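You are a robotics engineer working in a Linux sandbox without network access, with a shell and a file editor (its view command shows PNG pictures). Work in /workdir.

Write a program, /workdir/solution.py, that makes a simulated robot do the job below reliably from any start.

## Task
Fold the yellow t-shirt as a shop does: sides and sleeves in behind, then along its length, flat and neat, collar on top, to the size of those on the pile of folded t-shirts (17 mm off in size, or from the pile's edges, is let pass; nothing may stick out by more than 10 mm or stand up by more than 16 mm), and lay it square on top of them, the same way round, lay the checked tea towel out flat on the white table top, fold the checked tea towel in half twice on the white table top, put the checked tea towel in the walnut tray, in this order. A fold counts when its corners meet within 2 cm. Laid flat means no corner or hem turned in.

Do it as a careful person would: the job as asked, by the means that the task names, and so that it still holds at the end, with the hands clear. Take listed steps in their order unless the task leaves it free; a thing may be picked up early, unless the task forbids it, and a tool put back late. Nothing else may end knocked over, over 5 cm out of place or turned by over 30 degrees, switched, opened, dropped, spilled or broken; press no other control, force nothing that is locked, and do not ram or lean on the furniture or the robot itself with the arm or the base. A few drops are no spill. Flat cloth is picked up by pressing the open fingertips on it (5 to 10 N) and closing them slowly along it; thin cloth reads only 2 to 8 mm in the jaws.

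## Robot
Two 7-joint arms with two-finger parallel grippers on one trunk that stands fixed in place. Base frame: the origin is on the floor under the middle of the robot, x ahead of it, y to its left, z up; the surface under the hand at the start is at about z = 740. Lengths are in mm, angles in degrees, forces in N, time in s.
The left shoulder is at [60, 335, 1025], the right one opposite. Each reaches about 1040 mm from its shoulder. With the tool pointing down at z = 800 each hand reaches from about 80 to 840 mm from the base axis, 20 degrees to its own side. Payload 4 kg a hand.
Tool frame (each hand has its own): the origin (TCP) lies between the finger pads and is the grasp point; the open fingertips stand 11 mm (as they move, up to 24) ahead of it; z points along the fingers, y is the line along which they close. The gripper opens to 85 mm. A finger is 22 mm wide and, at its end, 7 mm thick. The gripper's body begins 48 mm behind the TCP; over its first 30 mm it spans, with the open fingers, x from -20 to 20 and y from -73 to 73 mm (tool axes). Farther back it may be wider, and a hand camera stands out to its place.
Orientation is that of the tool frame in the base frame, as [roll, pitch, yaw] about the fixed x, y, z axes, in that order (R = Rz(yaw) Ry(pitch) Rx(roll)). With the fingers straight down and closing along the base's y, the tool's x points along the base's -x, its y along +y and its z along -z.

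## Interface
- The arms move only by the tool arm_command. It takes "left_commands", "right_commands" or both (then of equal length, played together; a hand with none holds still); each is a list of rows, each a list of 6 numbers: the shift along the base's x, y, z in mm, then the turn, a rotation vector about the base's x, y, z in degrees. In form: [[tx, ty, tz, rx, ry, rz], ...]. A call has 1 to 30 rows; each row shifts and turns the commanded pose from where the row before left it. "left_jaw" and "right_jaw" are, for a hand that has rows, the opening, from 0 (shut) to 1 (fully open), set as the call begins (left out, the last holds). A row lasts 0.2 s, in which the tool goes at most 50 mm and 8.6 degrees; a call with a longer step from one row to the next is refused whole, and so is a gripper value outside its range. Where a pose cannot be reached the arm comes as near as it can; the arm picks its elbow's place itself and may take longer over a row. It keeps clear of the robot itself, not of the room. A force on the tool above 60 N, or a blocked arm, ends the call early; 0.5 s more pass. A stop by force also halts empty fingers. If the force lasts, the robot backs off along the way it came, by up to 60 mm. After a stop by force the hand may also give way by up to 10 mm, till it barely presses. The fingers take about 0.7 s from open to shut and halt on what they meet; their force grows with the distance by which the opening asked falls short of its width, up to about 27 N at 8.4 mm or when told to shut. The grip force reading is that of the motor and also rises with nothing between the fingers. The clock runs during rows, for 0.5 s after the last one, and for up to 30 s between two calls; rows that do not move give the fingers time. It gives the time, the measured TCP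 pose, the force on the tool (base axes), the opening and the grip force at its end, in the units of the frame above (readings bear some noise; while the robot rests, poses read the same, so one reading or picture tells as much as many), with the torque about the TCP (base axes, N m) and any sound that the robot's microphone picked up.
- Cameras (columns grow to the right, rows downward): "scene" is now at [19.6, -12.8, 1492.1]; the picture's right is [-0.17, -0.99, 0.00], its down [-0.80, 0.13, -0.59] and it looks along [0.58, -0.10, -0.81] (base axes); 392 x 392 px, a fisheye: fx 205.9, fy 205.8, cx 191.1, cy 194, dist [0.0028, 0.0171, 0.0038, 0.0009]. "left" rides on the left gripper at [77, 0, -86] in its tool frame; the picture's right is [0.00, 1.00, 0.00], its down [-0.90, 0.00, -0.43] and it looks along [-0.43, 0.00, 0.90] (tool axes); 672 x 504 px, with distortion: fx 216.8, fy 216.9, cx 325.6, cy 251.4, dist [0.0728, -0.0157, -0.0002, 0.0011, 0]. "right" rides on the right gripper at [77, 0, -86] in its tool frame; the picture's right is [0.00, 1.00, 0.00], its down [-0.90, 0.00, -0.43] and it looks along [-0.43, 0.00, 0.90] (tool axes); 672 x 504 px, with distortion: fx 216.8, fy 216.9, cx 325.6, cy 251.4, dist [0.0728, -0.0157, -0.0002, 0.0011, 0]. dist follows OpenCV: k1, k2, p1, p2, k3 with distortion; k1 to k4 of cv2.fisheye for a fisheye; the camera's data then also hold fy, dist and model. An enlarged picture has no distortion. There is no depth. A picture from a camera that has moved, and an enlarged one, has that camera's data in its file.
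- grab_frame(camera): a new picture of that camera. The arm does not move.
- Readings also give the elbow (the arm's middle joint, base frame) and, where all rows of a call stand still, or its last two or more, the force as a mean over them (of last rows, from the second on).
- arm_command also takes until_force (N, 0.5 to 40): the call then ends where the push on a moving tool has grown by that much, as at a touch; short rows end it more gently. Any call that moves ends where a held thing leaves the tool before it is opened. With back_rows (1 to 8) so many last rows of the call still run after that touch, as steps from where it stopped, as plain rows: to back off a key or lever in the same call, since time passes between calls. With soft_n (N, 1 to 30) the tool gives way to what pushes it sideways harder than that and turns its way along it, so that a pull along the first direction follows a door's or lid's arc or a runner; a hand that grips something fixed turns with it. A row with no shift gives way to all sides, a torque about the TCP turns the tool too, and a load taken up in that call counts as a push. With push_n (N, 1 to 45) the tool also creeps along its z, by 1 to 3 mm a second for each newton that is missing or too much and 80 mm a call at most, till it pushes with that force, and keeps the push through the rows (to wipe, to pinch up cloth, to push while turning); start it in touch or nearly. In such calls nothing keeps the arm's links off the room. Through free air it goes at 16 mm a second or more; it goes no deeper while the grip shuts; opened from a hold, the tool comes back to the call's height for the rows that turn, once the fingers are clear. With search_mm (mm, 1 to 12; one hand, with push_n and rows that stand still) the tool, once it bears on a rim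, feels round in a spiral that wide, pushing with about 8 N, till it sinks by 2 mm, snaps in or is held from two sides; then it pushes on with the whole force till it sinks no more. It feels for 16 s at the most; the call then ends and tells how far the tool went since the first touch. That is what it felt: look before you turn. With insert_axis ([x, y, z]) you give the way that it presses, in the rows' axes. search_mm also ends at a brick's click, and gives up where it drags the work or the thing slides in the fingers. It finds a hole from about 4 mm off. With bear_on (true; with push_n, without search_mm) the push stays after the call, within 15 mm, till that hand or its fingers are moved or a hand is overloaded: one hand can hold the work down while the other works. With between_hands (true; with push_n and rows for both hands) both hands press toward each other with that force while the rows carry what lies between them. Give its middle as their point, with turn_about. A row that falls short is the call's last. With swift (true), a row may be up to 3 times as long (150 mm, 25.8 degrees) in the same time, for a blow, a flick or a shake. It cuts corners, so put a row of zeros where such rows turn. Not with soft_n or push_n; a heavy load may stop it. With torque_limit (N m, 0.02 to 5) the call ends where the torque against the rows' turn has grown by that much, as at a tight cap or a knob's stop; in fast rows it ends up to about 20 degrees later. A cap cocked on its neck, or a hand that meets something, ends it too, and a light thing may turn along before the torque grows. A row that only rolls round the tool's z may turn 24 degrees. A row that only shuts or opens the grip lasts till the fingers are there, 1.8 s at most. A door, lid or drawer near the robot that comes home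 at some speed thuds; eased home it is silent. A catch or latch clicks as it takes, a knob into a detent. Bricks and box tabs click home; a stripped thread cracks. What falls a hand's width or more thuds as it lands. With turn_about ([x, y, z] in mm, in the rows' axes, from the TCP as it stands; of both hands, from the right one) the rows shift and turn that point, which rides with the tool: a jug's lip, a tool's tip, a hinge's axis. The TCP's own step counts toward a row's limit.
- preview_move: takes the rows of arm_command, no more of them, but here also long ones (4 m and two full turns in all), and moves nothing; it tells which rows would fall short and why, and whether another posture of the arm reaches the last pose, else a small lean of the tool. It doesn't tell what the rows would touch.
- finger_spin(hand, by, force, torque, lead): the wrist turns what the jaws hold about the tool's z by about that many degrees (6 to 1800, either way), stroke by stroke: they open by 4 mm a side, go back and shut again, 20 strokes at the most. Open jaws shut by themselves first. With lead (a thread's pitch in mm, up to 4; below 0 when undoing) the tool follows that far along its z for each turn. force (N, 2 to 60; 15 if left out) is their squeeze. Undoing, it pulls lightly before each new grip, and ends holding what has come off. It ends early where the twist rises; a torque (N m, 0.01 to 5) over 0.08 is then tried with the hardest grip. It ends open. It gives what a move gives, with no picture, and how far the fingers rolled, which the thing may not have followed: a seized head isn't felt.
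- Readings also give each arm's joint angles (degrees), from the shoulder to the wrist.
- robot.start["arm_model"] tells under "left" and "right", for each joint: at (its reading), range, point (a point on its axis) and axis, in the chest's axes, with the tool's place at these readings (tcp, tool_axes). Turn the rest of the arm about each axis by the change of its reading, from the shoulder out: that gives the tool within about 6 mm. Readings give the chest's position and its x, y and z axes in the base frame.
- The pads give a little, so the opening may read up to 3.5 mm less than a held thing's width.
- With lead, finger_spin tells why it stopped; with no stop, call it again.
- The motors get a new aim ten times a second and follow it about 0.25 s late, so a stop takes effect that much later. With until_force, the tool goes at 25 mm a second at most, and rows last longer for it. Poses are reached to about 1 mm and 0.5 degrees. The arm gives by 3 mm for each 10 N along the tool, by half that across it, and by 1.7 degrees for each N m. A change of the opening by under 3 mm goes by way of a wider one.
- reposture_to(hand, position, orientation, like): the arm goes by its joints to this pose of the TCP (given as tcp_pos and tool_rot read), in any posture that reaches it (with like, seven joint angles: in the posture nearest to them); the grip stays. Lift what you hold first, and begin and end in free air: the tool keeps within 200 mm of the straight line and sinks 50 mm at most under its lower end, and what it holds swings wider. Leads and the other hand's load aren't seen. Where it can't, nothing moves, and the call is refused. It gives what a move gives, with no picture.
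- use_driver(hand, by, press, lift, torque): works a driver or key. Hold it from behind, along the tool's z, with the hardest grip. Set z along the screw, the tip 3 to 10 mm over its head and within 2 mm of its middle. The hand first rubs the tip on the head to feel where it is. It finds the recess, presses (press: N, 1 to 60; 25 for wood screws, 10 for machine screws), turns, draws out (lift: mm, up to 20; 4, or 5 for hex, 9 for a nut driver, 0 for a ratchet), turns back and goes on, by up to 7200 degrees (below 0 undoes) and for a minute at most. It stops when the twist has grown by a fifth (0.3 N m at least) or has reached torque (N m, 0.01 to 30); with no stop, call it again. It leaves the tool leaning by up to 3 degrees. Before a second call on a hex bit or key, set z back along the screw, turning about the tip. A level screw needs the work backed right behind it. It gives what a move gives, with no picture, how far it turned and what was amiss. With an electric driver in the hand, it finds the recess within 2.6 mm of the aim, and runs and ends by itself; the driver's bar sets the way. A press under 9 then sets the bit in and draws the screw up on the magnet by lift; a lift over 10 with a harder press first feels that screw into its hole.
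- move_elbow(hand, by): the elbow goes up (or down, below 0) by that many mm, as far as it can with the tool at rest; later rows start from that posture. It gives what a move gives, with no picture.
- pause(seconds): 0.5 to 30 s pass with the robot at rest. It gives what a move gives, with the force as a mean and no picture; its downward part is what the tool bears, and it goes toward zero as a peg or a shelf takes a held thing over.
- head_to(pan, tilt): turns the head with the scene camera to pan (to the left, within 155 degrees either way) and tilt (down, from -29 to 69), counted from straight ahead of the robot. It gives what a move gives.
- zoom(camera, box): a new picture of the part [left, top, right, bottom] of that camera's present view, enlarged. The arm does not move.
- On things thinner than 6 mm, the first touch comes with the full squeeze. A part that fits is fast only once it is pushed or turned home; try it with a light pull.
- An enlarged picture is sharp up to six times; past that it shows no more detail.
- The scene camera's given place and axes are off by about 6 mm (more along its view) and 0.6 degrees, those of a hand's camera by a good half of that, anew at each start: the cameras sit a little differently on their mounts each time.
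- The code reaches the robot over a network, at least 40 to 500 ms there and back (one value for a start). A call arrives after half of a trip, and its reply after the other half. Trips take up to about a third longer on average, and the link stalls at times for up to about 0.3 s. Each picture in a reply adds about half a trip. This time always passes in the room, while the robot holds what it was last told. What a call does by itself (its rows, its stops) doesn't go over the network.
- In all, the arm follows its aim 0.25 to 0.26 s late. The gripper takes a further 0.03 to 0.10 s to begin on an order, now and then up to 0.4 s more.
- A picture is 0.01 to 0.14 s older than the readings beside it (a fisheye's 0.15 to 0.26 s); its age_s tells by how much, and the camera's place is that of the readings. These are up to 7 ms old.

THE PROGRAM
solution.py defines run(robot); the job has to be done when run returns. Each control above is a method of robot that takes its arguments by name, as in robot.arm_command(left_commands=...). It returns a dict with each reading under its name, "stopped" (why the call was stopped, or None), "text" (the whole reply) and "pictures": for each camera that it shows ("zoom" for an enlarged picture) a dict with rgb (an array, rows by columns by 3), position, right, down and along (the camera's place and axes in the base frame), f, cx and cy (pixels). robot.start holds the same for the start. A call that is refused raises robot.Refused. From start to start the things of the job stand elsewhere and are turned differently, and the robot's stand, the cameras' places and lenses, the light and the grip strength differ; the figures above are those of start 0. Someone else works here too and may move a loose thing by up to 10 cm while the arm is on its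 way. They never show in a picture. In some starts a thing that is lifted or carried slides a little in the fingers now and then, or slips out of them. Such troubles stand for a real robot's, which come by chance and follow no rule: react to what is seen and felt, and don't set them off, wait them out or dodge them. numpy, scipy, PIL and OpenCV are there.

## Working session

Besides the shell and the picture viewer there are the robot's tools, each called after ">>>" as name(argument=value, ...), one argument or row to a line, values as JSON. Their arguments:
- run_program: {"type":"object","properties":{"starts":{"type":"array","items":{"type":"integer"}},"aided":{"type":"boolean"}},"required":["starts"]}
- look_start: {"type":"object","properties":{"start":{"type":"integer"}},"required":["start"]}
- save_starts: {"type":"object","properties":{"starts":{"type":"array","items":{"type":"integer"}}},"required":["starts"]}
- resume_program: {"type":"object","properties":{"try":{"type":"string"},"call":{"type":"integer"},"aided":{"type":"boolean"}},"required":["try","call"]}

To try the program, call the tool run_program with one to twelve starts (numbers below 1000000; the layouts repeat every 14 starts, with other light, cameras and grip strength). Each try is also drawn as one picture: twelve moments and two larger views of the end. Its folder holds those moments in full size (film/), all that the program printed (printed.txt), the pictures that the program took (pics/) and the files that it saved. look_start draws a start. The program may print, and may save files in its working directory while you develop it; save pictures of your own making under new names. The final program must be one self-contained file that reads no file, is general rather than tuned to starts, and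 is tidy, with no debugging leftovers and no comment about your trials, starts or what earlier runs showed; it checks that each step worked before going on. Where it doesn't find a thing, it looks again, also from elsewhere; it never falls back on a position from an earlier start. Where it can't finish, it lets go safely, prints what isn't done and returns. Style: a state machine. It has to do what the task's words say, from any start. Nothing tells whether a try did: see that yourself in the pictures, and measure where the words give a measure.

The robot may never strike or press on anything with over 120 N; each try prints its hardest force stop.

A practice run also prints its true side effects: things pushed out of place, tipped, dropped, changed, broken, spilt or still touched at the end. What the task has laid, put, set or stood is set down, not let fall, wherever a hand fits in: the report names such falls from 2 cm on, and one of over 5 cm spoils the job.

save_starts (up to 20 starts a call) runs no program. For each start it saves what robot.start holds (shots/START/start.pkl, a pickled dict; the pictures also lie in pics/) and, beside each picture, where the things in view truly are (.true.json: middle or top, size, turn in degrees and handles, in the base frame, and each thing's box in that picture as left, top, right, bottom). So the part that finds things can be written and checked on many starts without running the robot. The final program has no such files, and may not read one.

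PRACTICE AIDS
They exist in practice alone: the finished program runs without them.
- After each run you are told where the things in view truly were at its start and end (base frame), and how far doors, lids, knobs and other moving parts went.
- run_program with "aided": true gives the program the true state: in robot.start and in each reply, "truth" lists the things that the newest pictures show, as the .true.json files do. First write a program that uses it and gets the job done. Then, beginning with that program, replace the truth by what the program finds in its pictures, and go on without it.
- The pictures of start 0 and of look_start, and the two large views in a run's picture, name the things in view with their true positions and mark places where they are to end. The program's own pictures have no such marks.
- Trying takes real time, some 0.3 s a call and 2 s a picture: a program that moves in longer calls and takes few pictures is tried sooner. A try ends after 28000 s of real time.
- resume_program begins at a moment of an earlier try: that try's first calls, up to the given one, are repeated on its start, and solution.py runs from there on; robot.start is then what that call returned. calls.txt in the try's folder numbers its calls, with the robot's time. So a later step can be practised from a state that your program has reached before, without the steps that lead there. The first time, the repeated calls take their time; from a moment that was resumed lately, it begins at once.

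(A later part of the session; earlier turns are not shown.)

```bash
cd /workdir && cat src/f_handling.py dev/harness.py dev/common.py dev/e4.py
```

```text
# ---------------------------------------------------------------- handling cloth and tray

class Bench:
    """The table, what stands on it, and the handling that shirt and towel share."""

    ZONE_HALF_WIDTH = 255.0

    def __init__(self, arms):
        self.arms = arms
        self.eye = Eye(arms)
        self.table = self.tray = self.pile = self.zone = None
        self.pile_height = 40.0
        self.cloth_borders = {}

    # -- looking

    def calibrate(self):
        sightings = []
        for x in (430, 650):
            spots = {hand: np.array([x, 190 * SIDE[hand]]) for hand in HANDS}
            self.arms.move({hand: pose(spot, 120, heading(spot - self.eye.camera()[:2]))
                            for hand, spot in spots.items()}, jaws=dict.fromkeys(HANDS, 0), rest=3)
            sightings += [self.eye.fingertip(hand) for hand in HANDS]
        sightings = [sighting for sighting in sightings if sighting]
        if len(sightings) < 3:
            raise Setback("the head camera does not make out the fingertips")
        self.eye.calibrate(sightings)

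    def close_view(self, border, margin=45.0, tile=330.0):
        return self.eye.top_view(border.min(axis=0) - margin, border.max(axis=0) + margin, tile=tile)

    def survey(self):
        """Find the table and all that is on it."""
        self.arms.withdraw()
        view = self.eye.top_view((290, -900), (1100, 900), mm=2, tile=650)
        self.table = self.table or find_table(view)
        masks = {"shirt": shirt_mask(view, self.table), "towel": towel_mask(view, self.table)}
        self.cloth_borders = {name: view.outline(mask, 12) for name, mask in masks.items()
                              if view.area(mask) > 4e3}
        self.tray = find_tray(view, self.table)
        return view

    def look(self, name):
        """(top view, mask) of the shirt or the towel, close up."""
        self.arms.withdraw()
        mask_of = shirt_mask if name == "shirt" else towel_mask
        view = self.eye.top_view(*self.zone.corners(70)[[2, 0]], mm=2, tile=800)
        mask = mask_of(view, self.table)
        if view.area(mask) < 4e3 or mask[:, :8].any() or mask[:, -8:].any():
            view = self.eye.top_view(*self.table.corners(70)[[2, 0]], mm=2, tile=700)
            mask = mask_of(view, self.table)
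        if view.area(mask) >= 4e3:
            view = self.close_view(view.outline(mask), 35)
            mask = mask_of(view, self.table)
        if view.area(mask) < 4e3:
            raise Setback(f"the {name} is not in view")
        self.cloth_borders[name] = view.outline(mask, 12)
        return view, mask

    def choose_zone(self):
        """The strip of table to work on: before the robot, clear of the pile, with room beside it."""
        pile, table = self.pile.corners(12)[:, 1], self.table
        ys = np.arange(-300.0, 301.0, 5.0)
        on_pile = np.minimum(ys - pile.min(), pile.max() - ys) + self.ZONE_HALF_WIDTH
        cramped = abs(ys - table.origin[1]) + 460 - table.size[1] / 2
        y = ys[np.argmin(abs(ys) + 20 * np.maximum(0, on_pile) + 3 * np.maximum(0, cramped))]
        self.zone = Box((table.origin[0], y), 0, (table.size[0], 2 * self.ZONE_HALF_WIDTH))

    def spot(self, depth, aside=0.0):
        """A point of the working strip, counted from the middle of its near edge."""
        return self.zone.world([depth - self.zone.size[0] / 2, aside])

    # -- the tray

    def tray_room(self, places):
        """Free room round the tray at each of these [x, y, heading]."""
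        obstacles = np.vstack([resample(self.pile.corners(12), 20), *self.cloth_borders.values()])
        half = self.tray.size / 2 + 4
        along = ray(places[:, 2])
        offsets = obstacles - places[:, None, :2]
        apart = np.maximum(abs((offsets * along[:, None]).sum(axis=-1)) - half[0],
                           abs((offsets * left_of(along)[:, None]).sum(axis=-1)) - half[1])
        to_edges = self.table.size / 2 - abs(places[:, :2] - self.table.origin) - self.tray_extent(places)
        return np.minimum(apart.min(axis=1), to_edges.min(axis=1))

    def tray_extent(self, places):
        along = abs(ray(places[:, 2]))
        return along * (self.tray.size[0] / 2 + 4) + along[:, ::-1] * (self.tray.size[1] / 2 + 4)

    def tray_places(self, step=20):
        """Places on the table for the tray, as [x, y, heading]."""
        low, high = self.table.corners(-110)[[2, 0]]
        axes = (np.arange(low[0], high[0], step), np.arange(low[1], high[1], step),
                self.tray.angle + np.arange(-90, 91, 15))
        return np.stack(np.meshgrid(*axes), axis=-1).reshape(-1, 3)

    def tray_route(self, goal):
        """The shortest free way to slide the tray to a place, straight or with one bend."""
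        start = np.r_[self.tray.origin, self.tray.angle]
        needed = min(12, *(self.tray_room(np.array([start, goal])) - 3))
        bends = self.tray_places(50)
        bends = np.vstack([(start + goal) / 2, bends[self.tray_room(bends) > needed]])
        lengths = norm(bends - start) + norm(bends - goal)
        for bend in bends[np.argsort(lengths)[:400]]:
            route = np.vstack([np.linspace(start, bend, 13), np.linspace(bend, goal, 13)[1:]])
            if self.tray_room(route).min() > needed:
                return route[::4]
        return None

    def tray_grips(self, route):
        """(cost, plan) for each way that one hand can hold a rim all along the route."""
        found = []
        for hand, rim, flip, tilt in itertools.product(HANDS, range(4), (90, -90), (0, 15, 30, 42)):
            spots = route[:, :2] + (self.tray.size[rim % 2] / 2) * ray(route[:, 2] + 90 * rim)
            yaws = route[:, 2] + 90 * rim + flip
            rolls = yaws - heading(spots - SHOULDER[hand][:2])
            unwind = wrap(rolls.mean()) - rolls.mean()
            track = np.array([pose(spot, TRAY_FLOOR + 5, yaw + unwind, tilt * ray(yaw))
                              for spot, yaw in zip(spots, yaws)])
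            roll = abs(rolls + unwind).max()
            if roll < 150 and all(self.arms.posture(hand, p, p[4:])[2] for p in track):
                found.append((tilt + 0.1 * roll + 8 * (rim % 2 == 0), {hand: track}))
        return sorted(found, key=lambda grip: grip[0])

    def slide_tray(self, goals):
        """Take the tray by its rim and slide it to the first of the goals that can be reached."""
        arms = self.arms
        for goal in goals:
            route = self.tray_route(goal)
            for _, plan in self.tray_grips(route)[:3] if route is not None else []:
                (hand, track), = plan.items()
                if not arms.can_follow([{hand: raised(track[0], 110)}] + as_path(plan)):
                    continue
                arms.move({hand: raised(track[0], 110)}, {hand: raised(track[0], 35)}, jaws={hand: 40})
                arms.move({hand: track[0], "step": 12})
                arms.move(jaws={hand: 0}, rest=1)
                arms.check_hold([hand])
                arms.move(*as_path({hand: raised(track, 2)}, step=35), {hand: track[-1]})
                arms.move(jaws={hand: 36}, rest=1)
                arms.move({hand: raised(track[-1], 90)})
                return
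        raise Setback("no way to move the tray")

    # -- cloth

    def take(self, plan, opening):
        """Pinch the cloth at the first poses of a plan."""
        poses = as_path(plan)[0]
        self.arms.hover(poses, opening, 130)
        self.arms.pinch(poses, opening)

    def shift_heap(self, start, goal):
        """Take a heap of cloth by its middle and slide it aside."""
        arms = self.arms
        plan = arms.choose([[pose(start, 6, 0), pose(start, 20, 0), pose(goal, 20, 0), pose(goal, 12, 0)]], 90)
        (hand, track), = plan.items()
        arms.move({hand: raised(track[0], 140)}, {hand: raised(track[0], 30)}, {hand: track[0], "step": 15},
                  jaws={hand: 75})
        arms.move(jaws={hand: 0}, rest=1)
        arms.check_hold([hand])
        arms.move(*as_path(plan, 1))
        arms.let_go([hand], 70)

    def draw(self, start, goal, lift=25.0, opening=40.0):
        """Pinch a point of a cloth and draw it along the table."""
        yaw = heading(goal - start)
        track = [pose(start, 2, yaw), pose(start + 0.25 * (goal - start), lift, yaw),
                 pose(start + 0.8 * (goal - start), lift, yaw), pose(goal, 5, yaw)]
        plan = self.arms.choose([track], 90)
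        self.take(plan, opening)
        self.arms.move(*as_path(plan, 1))
        self.arms.let_go(plan, away=dict.fromkeys(plan, 15 * unit(goal - start)))

    def trail_out(self, point, yaw, length):
        """Hang a cloth from one point and lay it out long across the working strip."""
        arms = self.arms
        plan = arms.choose([[pose(point, 2, yaw)]], 40)
        (hand, track), = plan.items()
        self.take(plan, 42)
        yaw = np.clip(track[0][3], -60, 60)

        def at(aside, height, **extra):
            return {hand: pose(self.spot(200, 35 + SIDE[hand] * aside), height, yaw), **extra}

        arms.move({hand: raised(track[0], 200)}, at(0, length + 60), at(-260, length + 25), rest=4)
        arms.move(at(-170, length - 50, step=35), at(190, 55), at(260, 5, step=30))
        arms.let_go([hand], away={hand: np.array([0, 20 * SIDE[hand]])})

    def lift_and_lay(self, grips, hang, away, opening=40.0, near=70.0, splay=(0.0, 0.0)):
        """Hang a cloth from two (point, yaw) grips, stretch it and lay it down trailing.

        hang(span) is how far it hangs. The held edge ends at the near or, with away, the far side.
        """
        arms = self.arms
        grips = sorted(grips, key=lambda grip: -grip[0][1])
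        plan = self.choose_lift(grips, away)
        self.take(plan, opening)
        yaws = {hand: plan[hand][1][3] for hand in HANDS}
        span = norm(plan["left"][1][:2] - plan["right"][1][:2])

        def pair(depth, height, width, **extra):
            return {**{hand: pose(self.spot(depth, SIDE[hand] * width / 2), height, yaws[hand])
                       for hand in HANDS}, **extra}

        depth, high = (200 if away else 400), hang(span) + 50
        arms.move({hand: raised(arms.at[hand], 150) for hand in HANDS}, pair(depth, high, span))
        arms.check_hold(HANDS)
        arms.move(pair(depth, high, min(540, span + 300), step=6), until_force=2.8)
        span = norm(arms.at["left"][:2] - arms.at["right"][:2]) - 6
        self.hung(span)
        length = hang(span)
        sense = 1 if away else -1
        end = near + length if away else near
        arms.move(pair(end - sense * (length + 90), length + 30, span), rest=3)
        path = [pair(end - sense * (length - 20), length - 45, span, step=36)]
        if max(splay) > 0:
            path += [pair(end - sense * 15, 80, span),
                     pair(end - sense * (15 + splay[0]), 25, span - 2 * splay[1], step=30),
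                     pair(end - sense * (15 + splay[0]), 10, span - 2 * splay[1])]
        else:
            path += [pair(end - sense * 70, 45, span)]
        arms.move(*path, pair(end, 4, span, step=25))
        arms.check_hold(HANDS)
        arms.let_go(HANDS, away={hand: np.array([10 * sense, 8 * SIDE[hand]]) for hand in HANDS})

    def hung(self, span):
        pass

    def choose_lift(self, grips, away):
        """Plan from the two pinches to where the hands hold the cloth side by side."""
        span = max(150, norm(grips[0][0] - grips[1][0]) - 15)
        found = []
        for ordered in (grips, grips[::-1]):
            turn = wrap(90 - heading(ordered[0][0] - ordered[1][0]))
            tracks = [[pose(point, 2, yaw), pose(self.spot(300, SIDE[hand] * span / 2), 200, yaw + turn)]
                      for hand, (point, yaw) in zip(HANDS, ordered)]
            if abs(turn) < 125:
                found += [(cost + 0.4 * abs(turn), plan) for cost, plan in self.arms.plans(tracks, 40, [HANDS])]
        return self.arms.first_workable(found)

    def fold(self, points, crease, lands, *, opening=36.0, short=0.0, tilt=(0.0, 30.0), arch=0.7, twist=90.0,
             slack=20.0):
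        """Pinch at the points and turn them over the crease, a frame headed the way they go."""
        arms = self.arms
        onward, tracks = crease.axes[0], []
        middle = np.mean(points, axis=0)
        for point in points:
            radius, aside = crease.local(point) * [-1, 1]
            turn = np.radians([0, 35, 70, 105, 140, 165, 180])
            part = turn / np.pi
            along = -radius * np.cos(turn) - short * part
            along[1:3] += 0.12 * radius
            height = 2 + arch * (radius - short / 2) * np.sin(turn) + (lands - 2) * np.sqrt(part)
            lean = tilt[0] - (tilt[0] + tilt[1]) * np.minimum(1, 1.5 * part)
            apart = 15 * unit(middle - point) * (norm(middle - point) < 100)
            tracks.append([pose(crease.world([a, aside]), h, crease.angle + twist, t * onward + apart)
                           for a, h, t in zip(along, height, lean)])
        plan = arms.choose(tracks, slack)
        self.take(plan, opening)
        arms.move(*as_path(plan, 1, step=36))
        arms.check_hold(plan)
        self.held()
        arms.let_go(plan, away=dict.fromkeys(plan, 45 * onward), rise=12)

    def fold_under(self, points, crease, courses, *, opening=36.0, tilt=0.0, slack=10.0):
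        """Pinch on the crease, a frame headed toward the flap; hang the flap and trail it under."""
        arms = self.arms
        onward, tracks = crease.axes[0], []
        middle = np.mean(points, axis=0)
        for point, course in zip(points, courses):
            apart = 15 * unit(middle - point) * (norm(middle - point) < 100)
            half = norm(middle - point)
            skew = norm(np.array(course) - np.mean(courses, axis=0))
            closer = 1 + half - np.sqrt(half ** 2 - skew ** 2)
            leans = np.linspace(0, -tilt, len(course))
            tracks.append([pose(point, 2, crease.angle + 90, apart)] +
                          [pose(point + along * onward + c * unit(middle - point), height, crease.angle + 90,
                                apart + lean * onward) for (along, height), c, lean in zip(course, closer, leans)])
        plan = arms.choose(tracks, slack)
        self.take(plan, opening)
        arms.move(*as_path(plan, 1, 3, step=40), rest=1)
        arms.check_hold(plan)
        self.held()
        arms.move(*as_path(plan, 3, step=30))
        arms.check_hold(plan)
        arms.let_go(plan, away=dict.fromkeys(plan, (8 + 0.4 * tilt) * onward), rise=22)

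    def held(self):
        pass


# ---- development harness
import time, pickle, json, traceback
SH, TW = 'yellow t-shirt', 'checked tea towel'
LOG = open('log.txt', 'a')
def log(*a):
    print(*a, file=LOG, flush=True)
def rnd(v, n=0):
    v = np.round(np.asarray(v, float), n)
    return (v.astype(int) if n == 0 else v).tolist()
class Spy:
    def __init__(s, robot):
        s._r = robot; s.start = robot.start; s.Refused = robot.Refused; s.truth = {}; s.n = 0; s.t0 = time.time()
        s._t(robot.start)
    def _t(s, r):
        for t in r.get('truth') or []: s.truth[t['name']] = t
    def show(s, name):
        t = s.truth.get(name)
        if t: log('   T', name[:6], {k: rnd(t[k], 2 if k == 'lies_open' else 0) for k in ('own_corners', 'neck', 'lies_open', 'top_z', 'corners', 'centre', 'yaw') if k in t})
    def __getattr__(s, name):
        f = getattr(s._r, name)
        def g(**k):
            t = time.time()
            try: r = f(**k)
            except s.Refused as e:
                log('REFUSED', name, e); raise
            s.n += 1; s._t(r)
            msg = '%d %s real %.1f (%.0f)' % (s.n, name, time.time() - t, time.time() - s.t0)
            if 'left_tcp_pos' in r:
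                n = max([len(v) for a, v in k.items() if a.endswith('commands')] + [0])
                msg += ' sim %.1f rows %d %s %s' % (r['time_s'], n, {a: (round(v, 2) if isinstance(v, float) else v) for a, v in k.items() if not isinstance(v, list)} or '', r['stopped'] or '')
                for h in HANDS:
                    if h + '_commands' in k or k.get('hand') == h:
                        msg += '\n      %s %s F%s w%.1f g%.0f q%s' % (h[0], rnd(r[h + '_tcp_pos'], 1), rnd(r.get(h + '_mean force', r[h + '_contact_force']), 1), r[h + '_gripper_width'], r[h + '_finger_force'], rnd(r[h + '_joint angles']))
                for l in r['text'].split('\n'):
                    if not l.startswith(('left_', 'right_', 'time_s', 'chest', 'head', 'left joints', 'right joints', 'stopped')): msg += '\n     !! ' + l
            elif name == 'preview_move': msg += ' ' + r['text']
            for c, p in r['pictures'].items():
                cv2.imwrite('c%03d_%s.png' % (s.n, k.get('camera', c)), p['rgb'][:, :, ::-1])
                json.dump({a: (np.asarray(v).tolist()) for a, v in p.items() if a != 'rgb'}, open('c%03d_%s.json' % (s.n, k.get('camera', c)), 'w'))
            log(msg)
            return r
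        return g
SHIRT_XY = [(770,341),(789,308),(799,521),(796,297),(786,136),(809,328),(794,323),(778,440),(787,250),(785,367),(787,184),(773,509),(780,293),(793,504)]
def start_number():
    import os, re
    return int(re.search(r'start(\d+)', os.getcwd()).group(1))
class DevBench(Bench):
    name = SH; k = 0
    def hung(self, span):
        log('SPAN', round(span)); A = self.arms
        m = (A.measured('left')[0] + A.measured('right')[0]) / 2
        self.keep(self.eye.picture(np.array([m + [0, -260, 30], m + [0, 260, 30], m + [0, 0, -470]])).data['rgb'][:, :, ::-1], 'hang')
    def held(self):
        p = np.array([self.arms.measured(h)[0] for h in HANDS if self.arms.holds(h)])
        self.keep(self.eye.picture(np.vstack([p + [120, 120, 0], p - [120, 120, 0]])).data['rgb'][:, :, ::-1], 'held')
    def keep(self, im, tag):
        self.k += 1; cv2.imwrite('v%02d_%s_%d.jpg' % (self.k, tag, self.arms.robot.n), im); self.arms.robot.show(self.name)
    def look(self, name):
        self.name = SH if name == 'shirt' else TW
        v, m = super().look(name)
        im = np.clip(v.rgb[:, :, ::-1] * 160, 0, 255).astype(np.uint8).copy()
        if name == 'towel':
            t = Towel(v, m)
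            cv2.polylines(im, [v.pixel(t.corners).astype(np.int32)], True, (0, 255, 0), 1)
            for c, q in zip(t.corners, t.corner_like):
                if q > 0.15: cv2.putText(im, '%.1f' % q, tuple(int(x) for x in v.pixel(c + 22 * t.inward(c)) - [12, -4]), 0, 0.55, (255, 0, 0), 2)
        H = max(im.shape[:2] + (480,)); im = np.pad(im, ((0, H - im.shape[0]), (0, H - im.shape[1]), (0, 0)))
        self.keep(im, name)
        pickle.dump(dict(high=v.high, mm=v.mm, camera=v.camera, rgb=v.rgb.astype(np.float16), table=(self.table.origin, self.table.size), truth=self.arms.robot.truth.get(self.name)), open('v%02d_%s.pkl' % (self.k, name), 'wb'))
        return v, m
    def top(self, xy, z=260, hand=None):
        hand = hand or ('left' if xy[1] > 0 else 'right')
        self.arms.move({hand: pose(np.array(xy) + [-30, 0], z, 0, (25, 0))}, jaws={hand: 85}, rest=1)
        self.keep(self.arms.call('zoom', camera=hand, box=[190, 130, 460, 330])['pictures']['zoom']['rgb'][:, :, ::-1], 'top')

def run(robot):
    robot = Spy(robot)
    try: exp(robot)
    except Exception: log(traceback.format_exc()); print(traceback.format_exc().split('\n')[-2][-100:])

def setup(robot):
    A = Arms(robot)
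    for h in HANDS: A.reset_posture(h)
    B = DevBench(A); B.calibrate(); v = B.survey(); B.pile = find_pile(v, B.table, 42); B.pile_height = 42
    B.pile = find_pile(B.close_view(B.pile.corners(), 60, 420), B.table, 42); B.tray = find_tray(B.close_view(B.tray.corners(), 60, 480), B.table)
    B.choose_zone()
    log('CORR', rnd(B.eye.correction, 3)); log('ZONE', rnd(B.zone.origin), 'table', rnd(B.table.origin), rnd(B.table.size), 'pile', rnd(B.pile.origin), rnd(B.pile.angle, 1), rnd(B.pile.size), 'tray', rnd(B.tray.origin), rnd(B.tray.angle, 1), rnd(B.tray.size))
    for n in ('folded blue t-shirt', 'linen tray'): robot.show(n)
    def inzone(P): return B.ZONE_HALF_WIDTH + B.tray_extent(P)[:, 1] - abs(P[:, 1] - B.zone.origin[1])
    now = np.r_[B.tray.origin, B.tray.angle]
    if inzone(now[None])[0] > 15:
        P = B.tray_places(); P = P[inzone(P) < 30]; P = P[B.tray_room(P) > 15]
        cost = norm(P - now) + 8 * np.maximum(0, inzone(P)) + 4 * np.maximum(0, 45 - B.tray_room(P))
        B.slide_tray(P[np.argsort(cost)[:200:10]]); B.survey(); robot.show('linen tray')
    return A, B
def tried(f, *a, **k):
    try: f(*a, **k); return True
    except Setback as e:
        log('SETBACK', e); B = f.__self__; A = B.arms
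        held = [h for h in HANDS if A.holds(h) and A.at[h][2] > 30]
        if held:
            A.move({h: pose([max(420, A.at[h][0] - A.at[h][2]), A.at[h][1]], 8, A.at[h][3]) for h in HANDS if A.jaws[h] == 0})
        A.let_go([h for h in HANDS if A.jaws[h] == 0] or ['left'], 40); return False
def heap_grips(sh):
    O = Cloth(sh.view, sh.view.opened(sh.mask, 9)); out = []
    for a in (140, -112):
        p = O.extreme(ray(a)); n = O.inward(p); out.append((p + 18 * n, heading(n)))
    return out
def strip_frame(sh, F):
    loc = F.local(sh.border); lo, hi = loc[:, 0].min(), loc[:, 0].max(); mid = loc[:, 1].mean()
    keep = (loc[:, 0] > lo + 35) & (loc[:, 0] < hi - 45)
    k = [np.polyfit(*loc[keep & (s * (loc[:, 1] - mid) > 0)].T, 1) for s in (1, -1)]
    b = bounding_box(sh.border, F.angle + np.degrees(np.arctan((k[0][0] + k[1][0]) / 2)))
    log('STRIP widths', rnd([np.polyval(k[0] - k[1], x) for x in (lo, hi)]), 'box', rnd(b.size), rnd(b.origin), rnd(b.angle))
    return b
def bite(A, hand, p, lean, w0=60):
    # p: where the tips end; lean: vector, fingers point into the cloth
    th = np.radians(norm(lean)); d = unit(lean)
    def at(w): return pose(p[:2] - d * w / 2 * np.cos(th), p[2] + w / 2 * np.sin(th) - finger_retreat(w) * np.cos(th), p[3], p[4:] + lean)
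    A.hover({hand: at(w0)}, w0, 120); A.move({hand: raised(at(w0), 12)}, {hand: at(w0)})
    for w in (48, 38, 29, 21, 14): A.move({hand: at(w)}, jaws={hand: w})
    A.move({hand: at(6)}, jaws={hand: 0}, rest=2); A.check_hold([hand])
def transfer(B, P, mode, grip, flip):
    A = B.arms; h = 'right'; pile = B.pile; H = B.pile_height
    # P: box of the packet headed toward its collar
    ins = {'bite': 20, 'x': 18, 'y': 13}[grip]; tw = 0 if grip == 'y' else 90
    p0 = P.world([-P.size[0] / 2 + ins, 0]); turn = wrap(pile.angle + (180 if flip else 0) - P.angle); y0 = P.angle + tw
    lean = 30 if grip == 'bite' else 0
    def on(a, z, l=30): return pose(pile.world([a, 0]), H + z, y0 + turn, l * pile.axes[0])
    e = -114 + (14 if grip != 'y' else 11)
    if mode == 'hang':
        tr = [pose(p0, 2, y0), pose(P.world([40, 0]), 200, y0), pose(P.world([80, 0]), 310, y0), on(e + 225, 268, 0), on(e + 218, 225, 0), on(e + 160, 170, 10), on(e + 45, 50), on(e, 8)]
    else:
        tr = [pose(p0, 2, y0), pose(p0, 70, y0, 30 * P.axes[0])]
        goal = pile.world([290, 0])
        for f in (0.33, 0.66, 1):
            G = Frame(P.origin + f * (goal - P.origin), P.angle + f * turn); tr.append(pose(G.world([-95, 0]), 90, y0 + f * turn, 30 * G.axes[0]))
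        tr += [on(60, 75), on(e + 60, 60), on(e, 8)]
    plan = A.first_workable(A.plans([tr], 0.1, [('right',)]))
    if grip == 'bite': bite(A, h, raised(plan[h][0], -2), lean * P.axes[0])
    else: B.take(plan, 50 if grip == 'x' else 40)
    k = 4 if mode == 'hang' else 6
    A.move(*as_path(plan, 1, k, step=30), rest=3); B.held()
    A.move(*as_path(plan, k, step=25)); A.check_hold(plan); B.held()
    A.let_go(plan, 36, away={h: -25 * pile.axes[0]}, rise=18)
def exp(robot):
    s = start_number(); A, B = setup(robot); y0 = B.zone.origin[1]
    # way, lifts equal / twist, tilt, transfer, grip
    V = {0: ('F', 1, 0, 'hang', 'x'), 2: ('F', 0, 30, 'tow', 'bite'), 4: ('F', 1, 30, 'tow', 'x'), 7: ('F', 0, 0, 'hang', 'bite'), 10: ('F', 0, 30, 'tow', 'y'), 11: ('F', 1, 30, 'hang', 'y'),
         1: ('H', 90, 0, 'hang', 'x'), 5: ('H', 90, 30, 'hang', 'bite'), 13: ('H', 0, 45, 'hang', 'x'), 3: ('S', 90, 0, 'tow', 'bite'), 6: ('S', 90, 30, 'tow', 'x'), 12: ('S', 0, 45, 'tow', 'y')}[s]
    log('VARIANT', V); way = V[0]
    tb = B.cloth_borders['towel']; c = (tb.min(0) + tb.max(0)) / 2 - [12, 0]
    if tb[:, 1].min() < y0 + 215: tried(B.shift_heap, c, np.array([490, c[1] + y0 + 270 - tb[:, 1].min()]))
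    look = lambda: Shirt(*B.look('shirt'))
    sh = look(); g = heap_grips(sh)
    if g[1][0][1] > y0 - 20:
        tried(B.draw, g[1][0], np.array([700, y0 - 100])); sh = look()
    tried(B.lift_and_lay, heap_grips(sh), lambda span: 390, False, 44)
    sh = look(); F = sh.fit('collar', 'shoulder', 'chest')
    def snap(p, ins, n): return sh.border[norm(sh.border - p).argmin()] + ins * n
    if way == 'F':
        g = [(snap(F.world([405, 112 * k]), 16, -F.axes[0]), F.angle) for k in (1, -1)]
        tried(B.lift_and_lay, g, lambda span: 390, False, 34, near=85)
    else:
        g = []
        for k in (1, -1):
            p = sh.extreme(ray(F.angle + 62 * k)); g.append((p + 20 * sh.inward(p), F.angle))
        tried(B.lift_and_lay, g, lambda span: 350, True, 36, near=45, splay=(35, 50))
    sh = look(); F = sh.fit(*PATTERN); log('FIT', rnd(F.origin), rnd(F.angle), [round(sh.match(F, p), 2) for p in PATTERN], sh.print_shows)
    if way == 'F':
        for n, k in enumerate((1, -1) if s % 4 else (-1, 1)):
            loc = F.local(sh.border)
            if n == 0: us = [96 * k] * 2
            else:
                e = np.polyfit(*loc[(loc[:, 0] > 25) & (loc[:, 0] < 385) & (k * loc[:, 1] < 0)].T, 1); us = np.polyval(e, [15, 400]) + 191 * k
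            ends = [loc[abs(loc[:, 1] - u) < 6][:, 0] for u in us]
            pts = [F.world([ends[0].min() + 16, us[0]]), F.world([ends[1].max() - 17, us[1]])]
            high = [(-60, 110), (-170, 178), (-150, 135), (-85, 52), (-30, 38), (3, 7)]
            low = high if V[1] else [(-35, 70), (-105, 112), (-100, 90), (-75, 52), (-30, 38), (3, 7)]
            tried(B.fold_under, pts, Frame(pts[0], heading(pts[1] - pts[0]) + 90 * k), [low, high], tilt=V[2]); sh = look()
        P = strip_frame(sh, F); B.top(sh.centre); A.withdraw()
        pts = [P.world([P.size[0] / 2 - 236, 66 * k]) for k in (1, -1)]
        tried(B.fold_under, pts, Frame(pts[0], P.angle + 180), [[(-70, 130), (-185, 215), (-170, 175), (-40, 50), (10, 10)]] * 2, opening=44, tilt=V[2])
    else:
        tw = V[1]; tilt = (0 if tw else 30, V[2]); w = 30 if tw else 36
        for n, k in enumerate((1, -1)):
            loc = F.local(sh.border); u = 91 * k
            if n: u = np.median(loc[(loc[:, 0] > 25) & (loc[:, 0] < 385) & (k * loc[:, 1] < 0)][:, 1]) + 187 * k
            hem = F.world(F.local(sh.extreme(F.axes.T @ [-1, k])) + ([18, -13 * k] if tw else [24, -5 * k]))
            tip = sh.extreme(F.axes.T @ [0.3, k]); tip = tip + (20 if tw else 14) * sh.inward(tip)
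            tried(B.fold, [hem, tip], Frame(F.world([0, u]), F.angle - 90 * k), 9 + 3 * n, opening=w, short=(w + 4 if tw else 8), tilt=tilt, twist=tw); sh = look()
        P = strip_frame(sh, F); B.top(sh.centre); A.withdraw(); L = P.size[0] / 2
        if way == 'S': tried(B.fold, [P.world([L - (38 if tw else 28), 70 * k]) for k in (1, -1)], Frame(P.world([L - 229, 0]), P.angle + 180), 14, opening=40, short=(40 if tw else 10), tilt=tilt, twist=tw, slack=44)
        else: tried(B.fold, [P.world([-L + (17 if tw else 8), 70 * k]) for k in (1, -1)], Frame(P.world([L - 229, 0]), P.angle), 16, opening=36, short=(44 if tw else 15), tilt=tilt, twist=tw, slack=44)
    sh = look(); P = strip_frame(sh, Frame(P.origin, P.angle + (180 if way == 'S' else 0))); B.top(sh.centre, 180); A.withdraw()
    try: transfer(B, P, V[3], V[4], way == 'H')
    except Setback as e: log('SETBACK', e); A.let_go(['right'])
    sh = look(); B.top(sh.centre, 220); A.withdraw(); robot.show('folded blue t-shirt')
```

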